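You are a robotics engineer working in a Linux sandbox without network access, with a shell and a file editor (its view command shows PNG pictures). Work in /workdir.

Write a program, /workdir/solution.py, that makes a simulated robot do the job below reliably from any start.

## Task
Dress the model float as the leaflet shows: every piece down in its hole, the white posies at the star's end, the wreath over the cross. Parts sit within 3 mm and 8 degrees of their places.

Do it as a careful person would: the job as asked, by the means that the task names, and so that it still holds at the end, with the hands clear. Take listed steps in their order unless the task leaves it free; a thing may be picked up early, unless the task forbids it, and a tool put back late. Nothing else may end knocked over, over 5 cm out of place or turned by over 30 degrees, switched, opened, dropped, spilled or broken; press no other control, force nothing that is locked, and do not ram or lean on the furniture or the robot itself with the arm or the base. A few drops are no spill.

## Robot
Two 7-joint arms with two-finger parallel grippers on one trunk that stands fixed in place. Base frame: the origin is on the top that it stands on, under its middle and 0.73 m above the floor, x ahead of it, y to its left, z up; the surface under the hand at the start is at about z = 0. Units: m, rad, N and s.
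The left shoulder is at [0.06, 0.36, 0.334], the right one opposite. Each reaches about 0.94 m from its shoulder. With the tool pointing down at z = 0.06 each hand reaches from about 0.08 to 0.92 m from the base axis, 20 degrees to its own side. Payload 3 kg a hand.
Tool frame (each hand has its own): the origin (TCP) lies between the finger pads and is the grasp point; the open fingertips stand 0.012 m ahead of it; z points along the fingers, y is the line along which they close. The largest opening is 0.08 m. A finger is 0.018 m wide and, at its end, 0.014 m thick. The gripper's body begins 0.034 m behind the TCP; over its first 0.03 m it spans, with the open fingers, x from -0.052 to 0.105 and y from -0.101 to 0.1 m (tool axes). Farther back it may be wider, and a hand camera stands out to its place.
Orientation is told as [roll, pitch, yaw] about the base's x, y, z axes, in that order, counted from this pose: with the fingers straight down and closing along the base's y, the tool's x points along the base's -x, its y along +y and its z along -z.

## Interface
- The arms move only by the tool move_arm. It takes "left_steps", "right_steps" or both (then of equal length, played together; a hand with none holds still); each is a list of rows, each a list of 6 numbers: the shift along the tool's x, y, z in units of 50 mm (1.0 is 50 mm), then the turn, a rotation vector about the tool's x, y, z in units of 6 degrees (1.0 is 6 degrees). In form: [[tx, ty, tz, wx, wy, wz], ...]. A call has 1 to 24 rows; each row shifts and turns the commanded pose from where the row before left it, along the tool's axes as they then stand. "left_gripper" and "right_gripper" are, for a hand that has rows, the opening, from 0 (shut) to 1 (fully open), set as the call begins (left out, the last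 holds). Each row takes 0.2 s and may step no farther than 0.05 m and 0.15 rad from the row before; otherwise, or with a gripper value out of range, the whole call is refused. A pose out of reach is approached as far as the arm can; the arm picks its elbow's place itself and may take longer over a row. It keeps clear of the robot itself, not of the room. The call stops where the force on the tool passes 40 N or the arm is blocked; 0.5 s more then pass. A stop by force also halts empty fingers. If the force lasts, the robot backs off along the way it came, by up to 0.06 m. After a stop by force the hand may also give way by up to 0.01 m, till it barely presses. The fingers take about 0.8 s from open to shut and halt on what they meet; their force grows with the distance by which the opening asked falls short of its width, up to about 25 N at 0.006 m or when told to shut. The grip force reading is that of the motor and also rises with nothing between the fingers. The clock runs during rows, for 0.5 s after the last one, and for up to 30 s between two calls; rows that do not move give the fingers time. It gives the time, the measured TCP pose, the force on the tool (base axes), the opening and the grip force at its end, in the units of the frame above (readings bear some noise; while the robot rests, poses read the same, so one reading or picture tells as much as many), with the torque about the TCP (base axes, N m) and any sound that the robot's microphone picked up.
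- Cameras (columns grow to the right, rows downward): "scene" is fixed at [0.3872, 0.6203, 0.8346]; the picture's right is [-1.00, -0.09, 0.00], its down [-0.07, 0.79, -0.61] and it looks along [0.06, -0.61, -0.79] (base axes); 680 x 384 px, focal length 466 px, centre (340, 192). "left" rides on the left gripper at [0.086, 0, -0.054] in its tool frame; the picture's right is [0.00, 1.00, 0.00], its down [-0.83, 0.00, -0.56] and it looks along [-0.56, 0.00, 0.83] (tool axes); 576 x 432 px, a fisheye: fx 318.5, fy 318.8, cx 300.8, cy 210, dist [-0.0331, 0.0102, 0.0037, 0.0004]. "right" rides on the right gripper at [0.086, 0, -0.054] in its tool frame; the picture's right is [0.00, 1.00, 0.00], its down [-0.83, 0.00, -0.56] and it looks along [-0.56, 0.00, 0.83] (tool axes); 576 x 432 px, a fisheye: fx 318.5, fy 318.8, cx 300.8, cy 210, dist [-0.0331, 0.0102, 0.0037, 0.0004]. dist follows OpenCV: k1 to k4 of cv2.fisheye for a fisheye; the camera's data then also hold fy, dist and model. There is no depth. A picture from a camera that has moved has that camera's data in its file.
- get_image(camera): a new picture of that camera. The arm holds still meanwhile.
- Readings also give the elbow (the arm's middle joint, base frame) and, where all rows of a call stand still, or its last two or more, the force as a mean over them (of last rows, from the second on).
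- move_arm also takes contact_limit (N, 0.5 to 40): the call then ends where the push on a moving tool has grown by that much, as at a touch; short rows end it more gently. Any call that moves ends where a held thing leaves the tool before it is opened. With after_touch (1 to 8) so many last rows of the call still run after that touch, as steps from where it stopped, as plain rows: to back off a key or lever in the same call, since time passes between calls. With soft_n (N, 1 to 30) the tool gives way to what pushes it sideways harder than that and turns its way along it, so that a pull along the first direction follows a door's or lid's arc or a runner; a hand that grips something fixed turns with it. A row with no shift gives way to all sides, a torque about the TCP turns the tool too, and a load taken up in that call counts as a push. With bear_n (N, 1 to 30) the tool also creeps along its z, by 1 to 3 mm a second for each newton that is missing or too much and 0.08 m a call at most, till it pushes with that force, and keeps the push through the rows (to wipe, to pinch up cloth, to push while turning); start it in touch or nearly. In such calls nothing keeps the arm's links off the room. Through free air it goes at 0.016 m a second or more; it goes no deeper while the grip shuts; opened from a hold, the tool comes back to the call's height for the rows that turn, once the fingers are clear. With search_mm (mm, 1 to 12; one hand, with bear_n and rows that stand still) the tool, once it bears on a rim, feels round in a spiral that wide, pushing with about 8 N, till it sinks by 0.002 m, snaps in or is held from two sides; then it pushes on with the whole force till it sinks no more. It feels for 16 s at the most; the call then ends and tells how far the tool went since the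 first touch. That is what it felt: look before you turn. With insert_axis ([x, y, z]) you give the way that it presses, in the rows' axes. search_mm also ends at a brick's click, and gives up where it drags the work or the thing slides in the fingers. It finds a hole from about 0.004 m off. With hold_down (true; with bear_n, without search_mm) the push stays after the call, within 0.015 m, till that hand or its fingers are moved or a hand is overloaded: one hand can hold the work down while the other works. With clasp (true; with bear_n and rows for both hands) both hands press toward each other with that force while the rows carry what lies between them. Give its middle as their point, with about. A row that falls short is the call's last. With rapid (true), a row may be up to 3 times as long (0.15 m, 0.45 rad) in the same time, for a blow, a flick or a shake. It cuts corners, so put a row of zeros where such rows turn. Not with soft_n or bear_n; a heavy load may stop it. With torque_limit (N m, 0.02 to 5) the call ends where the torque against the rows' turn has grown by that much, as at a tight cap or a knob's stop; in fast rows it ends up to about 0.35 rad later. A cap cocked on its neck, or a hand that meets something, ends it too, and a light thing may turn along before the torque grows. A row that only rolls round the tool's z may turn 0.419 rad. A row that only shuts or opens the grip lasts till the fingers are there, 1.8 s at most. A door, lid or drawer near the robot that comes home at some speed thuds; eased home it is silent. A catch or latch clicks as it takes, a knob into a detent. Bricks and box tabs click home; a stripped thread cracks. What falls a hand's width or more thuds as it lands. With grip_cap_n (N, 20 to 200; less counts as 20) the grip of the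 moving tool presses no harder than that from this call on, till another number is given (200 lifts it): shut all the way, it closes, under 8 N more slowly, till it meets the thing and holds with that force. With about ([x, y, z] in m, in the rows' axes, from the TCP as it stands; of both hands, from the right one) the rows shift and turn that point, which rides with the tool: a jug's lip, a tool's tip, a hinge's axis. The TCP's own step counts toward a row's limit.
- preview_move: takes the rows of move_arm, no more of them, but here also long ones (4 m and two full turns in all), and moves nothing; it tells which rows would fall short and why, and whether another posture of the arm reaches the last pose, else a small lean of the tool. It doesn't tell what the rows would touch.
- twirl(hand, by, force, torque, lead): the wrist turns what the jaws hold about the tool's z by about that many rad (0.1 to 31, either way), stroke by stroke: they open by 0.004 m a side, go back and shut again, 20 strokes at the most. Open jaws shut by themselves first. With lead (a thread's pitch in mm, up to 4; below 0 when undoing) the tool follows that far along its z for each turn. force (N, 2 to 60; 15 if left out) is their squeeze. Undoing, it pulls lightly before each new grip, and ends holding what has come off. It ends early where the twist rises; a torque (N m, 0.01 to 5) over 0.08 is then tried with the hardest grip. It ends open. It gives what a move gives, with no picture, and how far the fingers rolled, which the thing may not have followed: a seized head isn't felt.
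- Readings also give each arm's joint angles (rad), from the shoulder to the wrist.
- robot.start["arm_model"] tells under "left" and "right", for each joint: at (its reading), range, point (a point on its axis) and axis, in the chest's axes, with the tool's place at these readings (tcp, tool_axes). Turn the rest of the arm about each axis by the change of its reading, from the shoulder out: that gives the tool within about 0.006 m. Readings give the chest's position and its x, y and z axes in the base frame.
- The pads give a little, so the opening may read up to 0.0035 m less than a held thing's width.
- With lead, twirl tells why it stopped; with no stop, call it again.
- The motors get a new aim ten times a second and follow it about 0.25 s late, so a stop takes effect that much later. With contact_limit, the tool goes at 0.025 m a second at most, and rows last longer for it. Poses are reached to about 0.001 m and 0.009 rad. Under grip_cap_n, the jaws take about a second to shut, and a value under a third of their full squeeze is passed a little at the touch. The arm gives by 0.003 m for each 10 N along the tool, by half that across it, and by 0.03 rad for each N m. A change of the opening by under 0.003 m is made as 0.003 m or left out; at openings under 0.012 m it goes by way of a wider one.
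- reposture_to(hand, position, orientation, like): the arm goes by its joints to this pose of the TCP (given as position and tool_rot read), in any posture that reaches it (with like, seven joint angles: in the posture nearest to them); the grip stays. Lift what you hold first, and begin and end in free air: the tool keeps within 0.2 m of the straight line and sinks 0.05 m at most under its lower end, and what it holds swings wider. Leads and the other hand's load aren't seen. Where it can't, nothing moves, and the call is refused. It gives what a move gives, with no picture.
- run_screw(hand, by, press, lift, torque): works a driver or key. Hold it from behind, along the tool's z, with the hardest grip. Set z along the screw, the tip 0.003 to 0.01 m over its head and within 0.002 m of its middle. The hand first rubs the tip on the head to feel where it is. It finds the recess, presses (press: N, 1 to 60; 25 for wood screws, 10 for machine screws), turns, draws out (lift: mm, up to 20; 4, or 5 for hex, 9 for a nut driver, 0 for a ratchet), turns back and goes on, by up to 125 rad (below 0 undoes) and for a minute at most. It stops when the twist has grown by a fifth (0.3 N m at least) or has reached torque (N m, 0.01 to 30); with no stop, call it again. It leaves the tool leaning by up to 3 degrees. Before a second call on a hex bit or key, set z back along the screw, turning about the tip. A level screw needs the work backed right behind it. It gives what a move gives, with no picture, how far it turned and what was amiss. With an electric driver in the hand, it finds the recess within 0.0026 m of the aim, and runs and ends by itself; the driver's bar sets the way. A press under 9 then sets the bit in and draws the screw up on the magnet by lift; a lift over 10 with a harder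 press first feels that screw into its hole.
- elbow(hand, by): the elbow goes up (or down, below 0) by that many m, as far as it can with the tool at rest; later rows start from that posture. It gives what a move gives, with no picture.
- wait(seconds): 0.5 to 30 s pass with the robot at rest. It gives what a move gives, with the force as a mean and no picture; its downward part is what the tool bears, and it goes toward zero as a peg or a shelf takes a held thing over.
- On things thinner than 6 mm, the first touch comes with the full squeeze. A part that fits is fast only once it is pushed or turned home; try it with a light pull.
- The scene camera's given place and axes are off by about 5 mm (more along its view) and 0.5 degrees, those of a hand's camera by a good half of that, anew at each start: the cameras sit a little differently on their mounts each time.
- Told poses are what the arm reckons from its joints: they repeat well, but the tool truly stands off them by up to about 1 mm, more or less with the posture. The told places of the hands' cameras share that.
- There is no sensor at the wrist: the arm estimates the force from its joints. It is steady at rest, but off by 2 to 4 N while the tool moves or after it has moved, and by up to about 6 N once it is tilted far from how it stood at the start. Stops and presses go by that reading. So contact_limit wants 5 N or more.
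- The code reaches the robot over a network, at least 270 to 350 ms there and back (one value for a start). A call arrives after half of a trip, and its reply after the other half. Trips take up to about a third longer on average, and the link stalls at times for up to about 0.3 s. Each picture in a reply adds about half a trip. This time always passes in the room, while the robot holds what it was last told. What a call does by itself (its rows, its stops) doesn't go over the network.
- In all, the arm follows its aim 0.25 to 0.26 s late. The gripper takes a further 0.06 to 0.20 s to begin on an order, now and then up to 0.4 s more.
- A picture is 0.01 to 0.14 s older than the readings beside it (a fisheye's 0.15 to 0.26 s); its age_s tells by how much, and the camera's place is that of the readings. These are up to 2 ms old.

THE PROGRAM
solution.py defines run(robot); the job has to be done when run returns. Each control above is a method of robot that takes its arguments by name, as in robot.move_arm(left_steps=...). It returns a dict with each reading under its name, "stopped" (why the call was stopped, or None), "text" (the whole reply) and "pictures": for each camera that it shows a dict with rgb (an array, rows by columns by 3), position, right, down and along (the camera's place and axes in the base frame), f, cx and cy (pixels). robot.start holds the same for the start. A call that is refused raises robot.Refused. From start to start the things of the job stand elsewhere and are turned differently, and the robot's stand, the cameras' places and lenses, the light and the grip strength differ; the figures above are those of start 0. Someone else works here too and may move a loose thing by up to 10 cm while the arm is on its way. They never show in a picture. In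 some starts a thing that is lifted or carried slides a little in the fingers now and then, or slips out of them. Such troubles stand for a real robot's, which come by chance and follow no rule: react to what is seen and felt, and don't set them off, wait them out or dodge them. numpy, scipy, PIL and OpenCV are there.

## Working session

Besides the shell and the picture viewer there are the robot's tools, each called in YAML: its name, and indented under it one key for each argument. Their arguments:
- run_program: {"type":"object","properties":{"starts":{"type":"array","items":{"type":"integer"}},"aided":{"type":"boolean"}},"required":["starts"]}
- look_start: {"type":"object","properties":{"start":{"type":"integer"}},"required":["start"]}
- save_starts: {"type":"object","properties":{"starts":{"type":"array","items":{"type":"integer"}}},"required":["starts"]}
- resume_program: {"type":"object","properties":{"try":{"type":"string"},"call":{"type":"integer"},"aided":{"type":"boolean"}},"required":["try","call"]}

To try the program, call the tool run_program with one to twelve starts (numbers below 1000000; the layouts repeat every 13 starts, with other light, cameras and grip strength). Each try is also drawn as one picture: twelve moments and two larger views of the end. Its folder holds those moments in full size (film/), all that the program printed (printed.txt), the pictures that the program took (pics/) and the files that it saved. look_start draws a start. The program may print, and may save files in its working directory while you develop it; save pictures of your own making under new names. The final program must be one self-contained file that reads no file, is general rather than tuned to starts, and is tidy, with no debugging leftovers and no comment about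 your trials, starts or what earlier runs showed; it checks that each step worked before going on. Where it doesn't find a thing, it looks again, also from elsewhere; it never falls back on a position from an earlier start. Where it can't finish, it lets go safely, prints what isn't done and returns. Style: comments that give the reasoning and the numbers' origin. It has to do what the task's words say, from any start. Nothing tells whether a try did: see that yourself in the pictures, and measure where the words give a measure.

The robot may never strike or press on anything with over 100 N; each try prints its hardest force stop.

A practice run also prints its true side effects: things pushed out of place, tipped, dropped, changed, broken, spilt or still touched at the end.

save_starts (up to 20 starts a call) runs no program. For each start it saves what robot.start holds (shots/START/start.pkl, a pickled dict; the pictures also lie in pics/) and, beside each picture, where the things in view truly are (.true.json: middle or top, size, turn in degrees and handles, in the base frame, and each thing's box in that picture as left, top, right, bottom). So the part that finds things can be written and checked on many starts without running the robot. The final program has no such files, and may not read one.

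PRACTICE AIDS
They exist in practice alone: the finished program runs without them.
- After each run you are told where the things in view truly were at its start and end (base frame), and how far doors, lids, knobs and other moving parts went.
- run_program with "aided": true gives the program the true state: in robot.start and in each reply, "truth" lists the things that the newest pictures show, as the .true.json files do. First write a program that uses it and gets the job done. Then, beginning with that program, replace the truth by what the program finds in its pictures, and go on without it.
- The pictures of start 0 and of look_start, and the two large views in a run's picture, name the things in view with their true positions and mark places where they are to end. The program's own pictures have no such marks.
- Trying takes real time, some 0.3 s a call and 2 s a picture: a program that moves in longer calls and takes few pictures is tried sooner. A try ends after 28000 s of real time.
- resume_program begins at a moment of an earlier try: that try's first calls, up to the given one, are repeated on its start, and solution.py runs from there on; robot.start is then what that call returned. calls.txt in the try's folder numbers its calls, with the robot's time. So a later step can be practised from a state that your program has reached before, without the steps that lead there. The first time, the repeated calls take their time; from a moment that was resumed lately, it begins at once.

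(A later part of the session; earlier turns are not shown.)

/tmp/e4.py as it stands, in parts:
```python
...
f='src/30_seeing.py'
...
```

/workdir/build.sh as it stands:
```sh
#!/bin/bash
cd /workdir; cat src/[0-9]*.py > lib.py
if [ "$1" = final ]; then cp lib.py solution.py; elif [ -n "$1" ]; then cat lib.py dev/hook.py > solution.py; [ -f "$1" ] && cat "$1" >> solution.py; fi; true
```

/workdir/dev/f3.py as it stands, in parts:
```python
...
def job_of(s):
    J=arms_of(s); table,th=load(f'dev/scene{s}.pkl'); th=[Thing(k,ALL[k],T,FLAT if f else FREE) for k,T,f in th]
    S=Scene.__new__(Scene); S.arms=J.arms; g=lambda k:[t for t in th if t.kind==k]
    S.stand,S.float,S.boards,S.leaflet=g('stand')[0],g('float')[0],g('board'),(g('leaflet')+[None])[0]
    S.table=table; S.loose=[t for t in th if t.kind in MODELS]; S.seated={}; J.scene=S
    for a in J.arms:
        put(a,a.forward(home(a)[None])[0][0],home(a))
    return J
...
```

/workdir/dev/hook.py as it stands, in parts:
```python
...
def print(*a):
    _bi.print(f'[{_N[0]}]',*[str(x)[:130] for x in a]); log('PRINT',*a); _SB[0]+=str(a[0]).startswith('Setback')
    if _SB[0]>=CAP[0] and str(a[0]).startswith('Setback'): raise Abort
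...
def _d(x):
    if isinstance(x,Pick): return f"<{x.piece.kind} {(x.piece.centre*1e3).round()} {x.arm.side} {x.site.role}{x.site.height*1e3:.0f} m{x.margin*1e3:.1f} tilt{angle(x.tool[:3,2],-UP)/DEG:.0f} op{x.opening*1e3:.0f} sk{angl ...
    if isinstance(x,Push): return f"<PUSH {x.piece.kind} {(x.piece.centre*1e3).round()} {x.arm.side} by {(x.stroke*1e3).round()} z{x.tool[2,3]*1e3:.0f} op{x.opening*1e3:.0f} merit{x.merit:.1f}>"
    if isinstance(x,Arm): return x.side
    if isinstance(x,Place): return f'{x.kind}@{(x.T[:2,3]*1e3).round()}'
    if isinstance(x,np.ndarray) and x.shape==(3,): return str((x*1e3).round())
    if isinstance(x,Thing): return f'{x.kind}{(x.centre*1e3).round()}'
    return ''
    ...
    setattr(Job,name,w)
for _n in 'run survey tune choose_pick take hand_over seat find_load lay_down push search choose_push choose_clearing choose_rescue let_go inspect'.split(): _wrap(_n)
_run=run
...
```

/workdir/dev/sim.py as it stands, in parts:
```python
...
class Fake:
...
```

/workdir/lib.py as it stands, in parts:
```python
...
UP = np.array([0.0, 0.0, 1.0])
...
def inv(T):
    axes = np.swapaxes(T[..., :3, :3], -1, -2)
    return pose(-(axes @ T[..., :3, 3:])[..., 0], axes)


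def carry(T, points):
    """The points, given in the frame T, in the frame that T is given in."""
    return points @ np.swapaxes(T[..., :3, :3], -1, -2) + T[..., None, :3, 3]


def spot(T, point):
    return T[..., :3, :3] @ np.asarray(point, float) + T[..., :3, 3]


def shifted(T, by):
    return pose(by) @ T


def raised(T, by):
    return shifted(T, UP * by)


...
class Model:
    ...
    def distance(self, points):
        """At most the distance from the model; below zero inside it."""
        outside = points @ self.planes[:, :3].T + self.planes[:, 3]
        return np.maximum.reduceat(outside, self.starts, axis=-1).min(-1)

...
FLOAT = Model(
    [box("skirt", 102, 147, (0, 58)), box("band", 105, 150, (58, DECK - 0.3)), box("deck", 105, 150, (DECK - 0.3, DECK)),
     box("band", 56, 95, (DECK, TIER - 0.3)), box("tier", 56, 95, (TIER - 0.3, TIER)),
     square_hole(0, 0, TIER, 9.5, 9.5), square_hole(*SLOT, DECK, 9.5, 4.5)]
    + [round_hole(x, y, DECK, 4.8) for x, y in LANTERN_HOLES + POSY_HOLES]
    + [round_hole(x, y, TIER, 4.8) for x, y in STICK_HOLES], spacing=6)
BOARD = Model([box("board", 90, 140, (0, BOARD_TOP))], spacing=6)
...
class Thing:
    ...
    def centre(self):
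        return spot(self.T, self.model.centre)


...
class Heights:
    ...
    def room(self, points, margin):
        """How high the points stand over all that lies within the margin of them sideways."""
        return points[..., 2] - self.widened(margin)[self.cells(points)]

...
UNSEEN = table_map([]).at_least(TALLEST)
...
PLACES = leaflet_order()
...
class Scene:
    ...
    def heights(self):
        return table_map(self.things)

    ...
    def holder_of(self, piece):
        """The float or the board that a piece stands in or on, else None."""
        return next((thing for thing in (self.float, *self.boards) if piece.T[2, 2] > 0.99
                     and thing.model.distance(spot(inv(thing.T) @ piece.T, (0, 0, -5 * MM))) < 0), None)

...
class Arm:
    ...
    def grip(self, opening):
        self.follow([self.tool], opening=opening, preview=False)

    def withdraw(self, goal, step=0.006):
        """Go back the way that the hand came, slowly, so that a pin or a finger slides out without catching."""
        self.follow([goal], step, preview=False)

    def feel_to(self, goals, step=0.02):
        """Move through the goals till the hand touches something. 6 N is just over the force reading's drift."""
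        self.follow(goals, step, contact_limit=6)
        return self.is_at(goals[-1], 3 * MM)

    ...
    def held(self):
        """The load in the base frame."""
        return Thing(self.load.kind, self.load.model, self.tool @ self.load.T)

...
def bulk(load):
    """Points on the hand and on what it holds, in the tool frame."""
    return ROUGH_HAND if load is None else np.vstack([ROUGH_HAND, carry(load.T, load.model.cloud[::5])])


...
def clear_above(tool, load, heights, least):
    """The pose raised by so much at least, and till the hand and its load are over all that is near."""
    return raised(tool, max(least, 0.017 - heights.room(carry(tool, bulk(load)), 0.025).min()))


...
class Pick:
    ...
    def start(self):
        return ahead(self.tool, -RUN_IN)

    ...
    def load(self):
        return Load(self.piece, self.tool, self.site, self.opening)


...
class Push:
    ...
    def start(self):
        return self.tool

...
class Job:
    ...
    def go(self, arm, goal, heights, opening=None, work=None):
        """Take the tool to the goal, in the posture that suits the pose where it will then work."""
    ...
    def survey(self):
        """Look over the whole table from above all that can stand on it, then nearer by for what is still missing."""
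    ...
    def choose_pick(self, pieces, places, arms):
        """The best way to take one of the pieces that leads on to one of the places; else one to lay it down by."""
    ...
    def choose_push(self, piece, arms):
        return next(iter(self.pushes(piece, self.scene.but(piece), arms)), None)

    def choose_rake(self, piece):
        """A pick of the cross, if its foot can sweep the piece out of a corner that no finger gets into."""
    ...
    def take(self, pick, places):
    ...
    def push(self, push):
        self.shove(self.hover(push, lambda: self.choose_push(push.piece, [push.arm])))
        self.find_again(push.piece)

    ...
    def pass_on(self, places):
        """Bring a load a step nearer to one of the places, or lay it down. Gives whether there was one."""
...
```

```bash
cd /workdir && cat dev/sim.py dev/w1.py; sed -n 1,200p dev/util.py
```

```text
# kinematic fake robot on the saved scenes: python -m dev.sim starts
from dev.f3 import *
import lib
class Fake:
    class Refused(Exception): pass
    def __init__(s,J): s.J=J; s.A={a.side:a for a in J.arms}; s.t=0; s.n=0; s.gap=9; s.next=0; s.room=9; s.rep=0
    def roll(s,k):
        side='left' if 'left_steps' in k else 'right'; a=s.A[side]; T=a.tool; q=a.joints; Q=[]; ok=True
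        rows=k[side+'_steps']; assert 1<=len(rows)<=24
        for r in rows:
            r=np.array(r); assert np.linalg.norm(r[:3])<=1.0001 and np.linalg.norm(r[3:])*6*DEG<=.15
            T=T@pose(r[:3]*.05,rot(r[3:]*6*DEG)); q,sp=a.solve(T[None],q); q=q[0]; Q.append(q); ok&=sp[0]>=0
        return a,T,np.array(Q),ok
    def preview_move(s,**k): s.t+=.35; return {'text':'ok' if s.roll(k)[3] else 'short by'}
    def done(s,a,T,Q):
        g=gap_between(a,Q,a.other.joints[None]).min()
        if not s.handing and g<.01: print('   GAP %.3f'%g,a.side,(T[:3,3]*1e3).round())
        put(a,T,Q[-1]); s.n+=1; return {'stopped':None,'t':s.t}
    handing=False
    def move_arm(s,**k):
        a,T,Q,ok=s.roll(k); s.t+=.85+.2*len(Q)*(2 if 'contact_limit' in k else 1)
        if not ok: print('   SHORT')
        g=k.get(a.side+'_gripper')
        if g is not None: a.readings[a.side+'_width']=g*OPEN if g>0 else s.next
        return s.done(a,T,Q)
    def reposture_to(s,hand,position,like,orientation):
        a=s.A[hand]; T=pose(position,Rotation.from_euler('xyz',orientation).as_matrix()@FINGERS_DOWN); s.t+=1+1.55*np.abs(a.joints-like).max(); s.rep+=1
        return s.done(a,T,np.linspace(a.joints,like,20))
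class V:
    def __init__(s): s.robot_parts=[]
class F:
    def __init__(s,model,T,views,slack,frame=None,others=(),spreads=()):
        s.T=T; s.support=s.weakest=.8; s.count=100
        if slack is FIRM: s.T=frame@pose(RANDOM.normal(size=3)*(.7*MM,.4*MM,0))@inv(frame)@T
        elif model.radius<.1 and slack is not SETTLED: s.T=shifted(T,RANDOM.normal(size=3)*(.3*MM,.3*MM,0))
lib.Fit=F
def look(a): a.robot.t+=1.2; return V()
Arm.look=look
def survey(J):
    for arm in J.arms:
        for x,y,h,l in SWEEP[arm.side]:
            try: J.look_at(arm,(x,y,0),h*DEG,l,.39,UNSEEN)
            except Hitch as e: print('   survey',e)
    for arm in J.arms[::-1]:
        if not arm.calibrated: J.tune(arm,[])
    J.sure=True
Job.survey=survey; lib.calibrate=lambda *a:None; lib.Backdrop=lambda *a:None
def find_pieces(S,b,guesses=()):
    for p in guesses:
        if p.slack is not FREE: S.loose.append(p); continue
        P=p.T; R=min(p.model.rests[1:],key=lambda R:abs(R[2,2]-P[2,2])); R=flat_pose(0,0,0,np.arctan2(P[1,2],P[0,2])-np.arctan2(R[1,2],R[0,2]))@R
        c=p.centre*(1,1,0); S.loose.append(Thing(p.kind,p.model,shifted(R,c+UP*S.level(c)))); print('   MOVED',p.kind,(c*1e3).round(),'tilt %.0f'%(angle(R[:3,2],UP)/DEG))
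Scene.find_pieces=find_pieces; Scene.shows=lambda *a:True
_cr=Job.choose_rescue
def cr(J,places):
    m=_cr(J,places)
    if m: print('   RESCUE',type(m).__name__,m.piece.kind,(m.piece.centre*1e3).round(),desc(m) if isinstance(m,Pick) else '','in hole' if J.scene.holder_of(m.piece) else '')
    return m
Job.choose_rescue=cr
_c=Job.close_on
def c(J,arm,piece,site,op,**k): arm.robot.next=site.width; _c(J,arm,piece,site,op,**k); arm.robot.next=0
Job.close_on=c
_h=Job.hand_over
def h(J,g,*a): g.robot.handing=True; print('   handover',g.load.kind,g.side); _h(J,g,*a); g.robot.handing=False
Job.hand_over=h
_hv=Job.hover
def hv(J,m,ch):
    try: return _hv(J,m,ch)
    except Hitch: print('   hover failed',desc(m) if isinstance(m,Pick) else 'push',(m.piece.centre*1e3).round()); raise
Job.hover=hv
def simulate(s,edit=None):
    J=job_of(s); R=Fake(J); t0=time.process_time()
    if edit: edit(J.scene)
    for k in MODELS:
        if J.scene.missing(k): print(s,'missing',k)
    for a in J.arms: a.robot=R; a.readings.update({k:v for k,v in load(f'shots/{s}/start.pkl').items() if k.startswith(a.side)})
    print('start',s); J.run(); print(s,'robot t %.0f calls %d repostures %d cpu %.0f'%(R.t,R.n,R.rep,time.process_time()-t0),flush=True)
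if __name__=='__main__':
    for s in list(map(int,sys.argv[1:])) or STARTS: simulate(s)
from dev.util import *
def topmap(J,S=.9,marks=()):
    sc=J.scene; H=Heights(sc.things,(0.35,0),.65,2*MM); m=H.map
    im=cv2.applyColorMap(np.clip(np.sqrt(m/.3)*255,0,255).astype(np.uint8),cv2.COLORMAP_TURBO)
    g=np.stack([*np.meshgrid(np.arange(len(m)),np.arange(len(m)),indexing='ij')],-1)*H.cell+H.corner
    ins=sc.table.inside_by(np.c_[g.reshape(-1,2),np.zeros(m.size)]).reshape(m.shape); im[(ins<0)&(m==0)]=(120,120,120)
    for P,c in marks:
        i,j=H.cells(np.atleast_2d(P)); im[i,j]=c
    return im[::-1,::-1].copy()
if __name__=='__main__':
    J,v=job_at('036_start1418',195); a=topmap(J,marks=[(carry(shifted(J.arms[1].tool,(-.016,-.025,.14)),bulk(J.arms[1].load)),(255,255,255))])
    J,v=job_at('036_start1418',411); R=J.arms[1]; q=np.array([[1.17,-.56,.17,2.87,.4,1.41,1.09]]); T=R.forward(q)[0][0]; P=carry(T,np.vstack([BODY,fingers(OPEN)]))
    print(T.round(2), 'room',J.scene.heights().room(P,0).min(), 'stand',STAND.distance(P).min(),'balls',R.balls(q)[0].round(3), STAND.distance(R.balls(q)[0]))
    for t in J.scene.things:
        d=t.model.distance(carry(inv(t.T),P)).min(); e=t.model.distance(carry(inv(t.T),R.balls(q)[0][:7])).min()-LINK
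        if min(d,e)<.08: print(t.kind,d,e)
    b=topmap(J,marks=[(P,(255,255,255))]); sheet([a,b],2)
from lib import *
import pickle,glob,time,json
np.set_printoptions(precision=2,suppress=True,linewidth=200)
def load(f): return pickle.load(open(f,'rb'))
def toolpose(r,h): return pose(r[h+'_position'],Rotation.from_euler('xyz',r[h+'_tool_rot']).as_matrix()@FINGERS_DOWN)
def mkview(f,h,mount):
    p=load(f); v=View(p,mount,np.ones(3),toolpose(p['reading'],h),p['reading'][h+'_width']); v.name=f.split('/')[-1][:-4]; v.p=p; return v
def draw(view,things,S=3,crop=None,others=True):
    im=cv2.resize(view.rgb[:,:,::-1],None,fx=S,fy=S,interpolation=cv2.INTER_CUBIC)
    for t in things:
        P,N,_=outline(view,t.model,t.T,[o for o in things if o is not t] if others else [],3 if t.model.radius<.1 else 6)
        for u in view.project(carry(t.T,P)): cv2.circle(im,tuple(int(x) for x in ((u+.5)*S-.5)*16),16,(255,0,0) if t.model.radius<.1 else (255,0,255),-1,cv2.LINE_AA,4)
    if crop is not None:
        c,w,h=crop; u=((view.project(np.array(c))+.5)*S).astype(int); im=cv2.copyMakeBorder(im,h,h,w,w,0); u=np.clip(u,0,np.array(im.shape[1::-1])-[2*w,2*h]); im=im[u[1]+h//2:u[1]+h//2+h,u[0]+w//2:u[0]+w//2+w]
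    return im
def sheet(ims,cols,out='pics/a.png'):
    H=max(i.shape[0] for i in ims);W=max(i.shape[1] for i in ims)
    o=np.zeros((H*((len(ims)+cols-1)//cols),W*cols,3),np.uint8)
    for k,i in enumerate(ims): o[H*(k//cols):H*(k//cols)+i.shape[0],W*(k%cols):W*(k%cols)+i.shape[1]]=i
    cv2.imwrite(out,o)
SURV={int(d.split('start')[1]):d for d in sorted(glob.glob('runs/007_*')+glob.glob('runs/008_*'))}
def truth(s):
    T={}
    for c in ('scene','left','right'):
        for t in json.load(open(f'shots/{s}/pics/000_{c}.true.json'))['things']: T[(t['name'],tuple(t['centre']))]=t
    return list(T.values())
def yaw(T): return np.degrees(np.arctan2(T[1,0],T[0,0]))
def ortho(view,T,model,z0,z1,half,S=8):
    # picture of the plane through the axis, facing the camera
    e=spot(inv(T),view.eye); u=unit(np.cross([0,0,1],e))
    zz=np.arange(z1,z0,-1/S); xx=np.arange(-half,half,1/S)
    P=(xx[None,:,None]*u+zz[:,None,None]*UP)*MM
    px=view.project(carry(T,P.reshape(-1,3))).reshape(len(zz),len(xx),2).astype(np.float32)
    im=cv2.remap(view.rgb[:,:,::-1],px,None,cv2.INTER_CUBIC)
    pts,_,_=outline(view,model,T,[],1)
    n=np.cross(u,UP); t=(0-e@n)/((pts-e)@n); Q=(e+(pts-e)*t[:,None])/MM
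    for q in Q: cv2.circle(im,(int((q@u+half)*S),int((z1-q[2])*S)),1,(255,0,0),-1)
    for z in range(int(z0)//10*10+10,int(z1),10):
        y=int((z1-z)*S); cv2.line(im,(0,y),(12,y),(0,255,255),1); cv2.putText(im,str(z),(12,y+4),0,.4,(0,255,255),1)
    for x in range(-half//5*5,half,5): X=int((x+half)*S); cv2.line(im,(X,0),(X,10 if x%10 else 20),(0,255,255),1)
    return im
def surv(s,hands=('right','left')):
    C=load('dev/cal.pkl')[s]
    return [mkview(f,h,C[h][0]) for h in hands for f in sorted(glob.glob(f'{SURV[s]}/{h[0]}?.pkl'))],C[hands[0]][1]
def orthophoto(v,z,x0,x1,y0,y1,S):
    xs=np.arange(x1,x0,-1e-3/S); ys=np.arange(y1,y0,-1e-3/S)
    P=np.stack([*np.meshgrid(xs,ys,indexing='ij'),np.full((len(xs),len(ys)),z)],-1)
    return cv2.remap(v.rgb[:,:,::-1],v.project(P).astype(np.float32),None,cv2.INTER_CUBIC)
def plan(v,T,z,hx,hy,S=3,grid=20):
    xs=np.arange(-hx,hx,1/S); ys=np.arange(hy,-hy,-1/S)
    X,Y=np.meshgrid(xs,ys); P=np.stack([X,Y,np.full(X.shape,z)],-1)*MM
    im=cv2.remap(v.rgb[:,:,::-1],v.project(carry(T,P.reshape(-1,3))).reshape(*X.shape,2).astype(np.float32),None,cv2.INTER_CUBIC)
    for x in range(-(hx//grid)*grid,hx,grid):
        cv2.putText(im,str(x),(int((x+hx)*S)-8,12),0,.35,(0,255,255))
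        for y in range(-(hy//grid)*grid,hy,grid): cv2.circle(im,(int((x+hx)*S),int((hy-y)*S)),1,(255,255,0),-1)
    for y in range(-(hy//grid)*grid,hy,grid): cv2.putText(im,str(y),(0,int((hy-y)*S)+4),0,.35,(0,255,255))
    return im
def rv(run,n):
    p=load(f'runs/{run}/v%03d.pkl'%n); p['rgb']=cv2.imdecode(p['rgb'],1); h=p['side']
    o='left' if h=='right' else 'right'; v=View(p,p['mount'],p.get('white',np.ones(3)),toolpose(p['reading'],h),p['reading'][h+'_width'],[Thing('hand',Model(gripper_solids(p['reading'][o+'_width']),spacing=None),toolpose(p['reading'],o))]); v.p=p; v.name='v%03d'%n; v.side=h; return v
def label(im,t): im=np.ascontiguousarray(im); cv2.putText(im,t,(4,16),0,.55,(0,255,255),2); return im
def show(run,ns,cols=4,S=.75): sheet([label(cv2.resize(rv(run,n).rgb[:,:,::-1],None,fx=S,fy=S),str(n)) for n in ns],cols)
KIND={'gilt candlestick':'candlestick','little lantern':'lantern','brass knocker':'knocker','white posy':'white posy','pink posy':'pink posy','little taper':'taper','wooden cross':'cross','yellow wreath':'wreath'}
def tthing(t):
    if t['name']=='model float': return Thing('float',FLOAT,flat_pose(*t['centre'][:2],0,t['yaw']*DEG))
    m=MODELS[KIND[t['name']]]; A=rot(UP*t['yaw']*DEG)@rot((t['tilt']*DEG,0,0)); return Thing(KIND[t['name']],m,pose(t['centre']-A@m.centre,A))
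ALL={**MODELS,'float':FLOAT,'board':BOARD,'leaflet':LEAFLET,'stand':STAND}
def things_of(v): return [Thing(k,ALL[k],T,FLAT if f else FREE) for k,T,f in v.p['things']]
def over(run,n,S=2,nxt=True):
    v=rv(run,n); src=v
    if nxt:
        try: src=rv(run,n+1)
        except Exception: pass
    th=[t for t in things_of(src) if t.kind not in('stand',)]
    if v.p['load']: k,T,G=(src.p['load'] if src.p['load'] and src.side==v.side else v.p['load']); th.append(Thing(k,MODELS[k],v.tool@T))
    return label(draw(v,th,S),str(n))
class Rb: pass
def job_at(run,n,s=None):
    v=rv(run,n); s=int(run.split('start')[1])%13 if s is None else s
    r=Rb(); r.start=load(f'shots/{s}/start.pkl'); J=Job(r); J.arms[0].readings.update(v.p['reading'])
    S=Scene.__new__(Scene); th=things_of(v); S.arms=J.arms; g=lambda k:[t for t in th if t.kind==k]
    S.stand,S.float,S.boards,S.leaflet=g('stand')[0],g('float')[0],g('board'),(g('leaflet')+[None])[0]
    S.table=load(f'dev/scene{22 if s==9 else s}.pkl')[0]; S.loose=[]; S.seated={}
    for t in th:
        if t.kind in MODELS:
            pl=[p for p in PLACES if p.kind==t.kind and sits_at(t.kind,t.T,S.goal(p),.003)]
            if pl: S.seated[pl[0]]=t
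            else: S.loose.append(t)
    J.scene=S
    if v.p['load']:
        k,T,G=v.p['load']; a=[a for a in J.arms if a.side==v.side][0]; a.load=Load(Thing(k,MODELS[k],a.tool@T),a.tool,SITES[k][0],SITES[k][0].opening); a.load.T=T; a.load.gripped=G
    return J,v
def desc(p): return f"{p.arm.side[0]} {p.site.role}{p.site.height*1e3:.0f} m{p.margin*1e3:.1f} tilt{np.degrees(angle(p.tool[:3,2],-UP)):.0f} pitch{np.degrees(angle(p.tool[:3,2],-p.piece.T[:3,2])):.0f}"
```

```bash
cd /workdir && export OMP_NUM_THREADS=1 OPENBLAS_NUM_THREADS=1 && sed -i "s/choose_rescue let_go inspect'/choose_rescue let_go inspect rake shove choose_rake'/" dev/hook.py && cat > dev/tail_rake.py <<'EOF'

def _try(f,*a):
    try: f(*a); return True
    except Trouble as e: print('Setback:',e); return False
def _rk(J,p):
    S=J.scene; k=J.choose_rake(p); print('RAKE?',_d(p),_d(k))
    if k:
        _try(J.rake,k,p); S=J.scene
        print('AFTER',[_d(q) for q in S.loose if q.kind in(p.kind,'cross')],[a.load and a.load.kind for a in J.arms])
def _test(robot):
    J=Job(robot); J.survey(); S=J.scene
    gap=lambda p:FLOAT.distance(spot(inv(S.float.T),p.centre))
    lying=sorted([p for p in S.loose if not S.holder_of(p) and p.kind not in('wreath','mound')],key=gap)
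    if lying and gap(lying[0])<.05: _rk(J,lying[0])
    for kind,board in (('white posy',0),('lantern',1)):
        S=J.scene; pcs=[p for p in S.loose if p.kind==kind and S.holder_of(p)] or [p for p in S.loose if p.kind==kind]
        pl=[q for q in PLACES if q.kind==kind and q not in S.seated]
        k=J.choose_pick(pcs,pl,J.arms)
        if not k or not _try(J.take,k,pl): continue
        a=k.arm; B=min(S.boards,key=lambda b:-a.sign*b.centre[1])
        line=np.linspace(S.float.centre,B.centre,200)*(1,1,0)+(0,0,.01)
        d=np.minimum(FLOAT.distance(carry(inv(S.float.T),line+(0,0,.05))),BOARD.distance(carry(inv(B.T),line))); at=line[d.argmax()]
        print('LANE',(at*1e3).round(),'half width %.0f'%(d.max()*1e3))
        T=shifted(a.tool,at-a.held.centre); T=raised(T,.004-S.heights().room(carry(T,bulk(a.load)),.006).min())
        J.go(a,clear_above(T,a.load,S.heights(),.03),S.heights(),work=T); a.feel_to([T])
        p=a.held; print('DROP from',_d(p)); a.load=None; a.grip(a.width+.012); a.withdraw(raised(a.tool,.06)); p.T=shifted(p.T,UP*(.02-p.centre[2])); S.loose.append(p)
        if not _try(J.find_again,p): J.survey()
        for i in range(8):
            S=J.scene
            if any(q in S.seated for q in pl): print('SEATED',kind); break
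            try:
                if J.pass_on(pl): continue
                p=min([q for q in S.loose if q.kind==kind and not S.holder_of(q)],key=lambda q:np.linalg.norm(q.centre-at))
                m=J.choose_pick([p],pl,J.arms) or J.choose_push(p,J.arms); print('NOW',_d(p),_d(m))
                if i==0 or not m: _rk(J,p)
                elif isinstance(m,Pick): J.take(m,pl)
                else: J.push(m)
            except Trouble as e:
                print('Setback:',e)
                if not isinstance(e,Hitch): J.survey()
    for a in J.arms: _try(J.park,a,a.other.tool,UNSEEN)
_run=_test
EOF
./build.sh dev/tail_rake.py && python -c "import ast;ast.parse(open('solution.py').read())"
cat > dev/simrake.py <<'EOF'
from dev.sim import *
import lib,builtins
src=open('dev/tail_rake.py').read()
g=dict(vars(lib)); g['_d']=lambda x: (f'{x.kind}{(x.centre*1e3).round()}' if isinstance(x,Thing) else type(x).__name__)
for s in map(int,sys.argv[1:]):
    J=job_of(s); R=Fake(J)
    for a in J.arms: a.robot=R; a.readings.update({k:v for k,v in load(f'shots/{s}/start.pkl').items() if k.startswith(a.side)})
    g['Job']=lambda r:J; exec(src,g); print('start',s); t=time.time(); g['_test'](R); print('t',R.t,'cpu',time.time()-t,flush=True)
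EOF
(timeout 500 python -m dev.simrake 1 4 3 > /tmp/a1.txt 2>&1 &) ; timeout 500 python -m dev.simrake 6 10 7; cat /tmp/a1.txt
```

```text
start 6
RAKE? white posy[299.  72.  27.] NoneType
LANE [519. -88.  10.] half width 34
DROP from white posy[519. -88.  74.]
   MOVED white posy [519. -88.   0.] tilt 0
NOW white posy[519. -88.  35.] Pick
RAKE? white posy[519. -88.  35.] Pick
   MOVED white posy [559. -58.   0.] tilt 0
AFTER ['white posy[299.  72.  27.]', 'cross[ 528. -255.   76.]', 'white posy[559. -58.  35.]'] [None, None]
NOW white posy[559. -58.  35.] Pick
SEATED white posy
LANE [519. -88.  10.] half width 34
DROP from lantern[519. -88.  86.]
   MOVED lantern [519. -88.   0.] tilt 0
NOW lantern[519. -88.  45.] Pick
RAKE? lantern[519. -88.  45.] Pick
   MOVED lantern [565. -67.   0.] tilt 0
AFTER ['lantern[215. 153.  53.]', 'lantern[ 576. -206.   54.]', 'cross[ 528. -254.   76.]', 'lantern[565. -67.  45.]'] [None, None]
NOW lantern[565. -67.  45.] Pick
SEATED lantern
t 406.0723554430463 cpu 32.3538932800293
start 10
RAKE? lantern[ 460. -163.   51.] Pick
   MOVED lantern [ 441. -286.    0.] tilt 0
AFTER ['lantern[216. 152.  54.]', 'lantern[ 620. -251.   54.]', 'lantern[127. 221.  13.]', 'cross[ 528. -256.   76.]', 'lantern[ 441. -286.   45.]'] [None, None]
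LANE [522. -93.  10.] half width 28
DROP from white posy[522. -93.  34.]
   MOVED white posy [522. -93.   0.] tilt 0
NOW white posy[522. -93.  35.] Pick
RAKE? white posy[522. -93.  35.] Pick
   MOVED white posy [570. -36.   0.] tilt 0
AFTER ['white posy[ 793. -168.   12.]', 'cross[ 528. -255.   76.]', 'white posy[570. -36.  35.]'] [None, None]
NOW white posy[570. -36.  35.] Pick
SEATED white posy
LANE [522. -93.  10.] half width 28
DROP from lantern[522. -93.  79.]
   MOVED lantern [522. -93.   0.] tilt 0
NOW lantern[522. -93.  45.] Pick
RAKE? lantern[522. -93.  45.] Pick
   MOVED lantern [577. -43.   0.] tilt 0
AFTER ['lantern[216. 153.  54.]', 'lantern[127. 221.  13.]', 'lantern[ 441. -285.   45.]', 'cross[ 528. -255.   76.]', 'lantern[577. -43.  45.]'] [None, None]
NOW lantern[577. -43.  45.] Pick
SEATED lantern
t 485.5381415060327 cpu 37.99839544296265
start 7
LANE [511. -83.  10.] half width 50
DROP from white posy[511. -83.  34.]
   MOVED white posy [511. -83.   0.] tilt 0
NOW white posy[511. -83.  35.] Pick
RAKE? white posy[511. -83.  35.] Pick
   MOVED white posy [ 465. -142.    0.] tilt 0
AFTER ['white posy[ 730. -215.   12.]', 'cross[ 528. -274.   76.]', 'white posy[ 465. -142.   35.]'] [None, None]
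NOW white posy[ 465. -142.   35.] Pick
SEATED white posy
LANE [511. -83.  10.] half width 50
DROP from lantern[511. -83.  76.]
   MOVED lantern [511. -83.   0.] tilt 0
NOW lantern[511. -83.  45.] Pick
RAKE? lantern[511. -83.  45.] Pick
   MOVED lantern [ 461. -139.    0.] tilt 0
AFTER ['lantern[170. 197.  54.]', 'lantern[214. 153.  54.]', 'lantern[ 576. -223.   54.]', 'cross[ 529. -275.   76.]', 'lantern[ 461. -139.   45.]'] [None, None]
NOW lantern[ 461. -139.   45.] Pick
SEATED lantern
t 413.77396343060707 cpu 29.1614773273468
start 1
RAKE? candlestick[254.  38.  23.] Pick
   MOVED candlestick [198. -11.   0.] tilt 0
AFTER ['candlestick[ 738. -235.   26.]', 'candlestick[119. 205.  26.]', 'candlestick[ 573. -385.   11.]', 'cross[ 529. -255.   76.]', 'candlestick[198. -11.  26.]'] [None, None]
LANE [508. -98.  10.] half width 35
DROP from white posy[508. -98.  44.]
   MOVED white posy [508. -98.   0.] tilt 0
NOW white posy[508. -98.  35.] Pick
RAKE? white posy[508. -98.  35.] Pick
   MOVED white posy [ 455. -151.    0.] tilt 0
AFTER ['white posy[ 685. -254.   12.]', 'cross[ 529. -255.   76.]', 'white posy[ 455. -151.   35.]'] [None, None]
NOW white posy[ 455. -151.   35.] Pick
SEATED white posy
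LANE [508. -98.  10.] half width 35
DROP from lantern[508. -98.  82.]
   MOVED lantern [508. -98.   0.] tilt 0
NOW lantern[508. -98.  45.] Pick
RAKE? lantern[508. -98.  45.] Pick
   MOVED lantern [ 460. -155.    0.] tilt 0
AFTER ['lantern[171. 197.  53.]', 'lantern[216. 153.  53.]', 'lantern[ 577. -207.   54.]', 'cross[ 528. -257.   76.]', 'lantern[ 460. -155.   45.]'] [None, None]
NOW lantern[ 460. -155.   45.] Pick
SEATED lantern
t 492.9650682802114 cpu 37.433436155319214
```

```bash
cd /workdir && export OMP_NUM_THREADS=1 OPENBLAS_NUM_THREADS=1 && (nohup sh -c 'python -m dev.drops s 1 15 29 30 32 42; python -m dev.z3; python -m dev.sim 22 12 2 8' > /tmp/bg1.txt 2>&1 &) ; sleep 1
```

```text
(no output)
```

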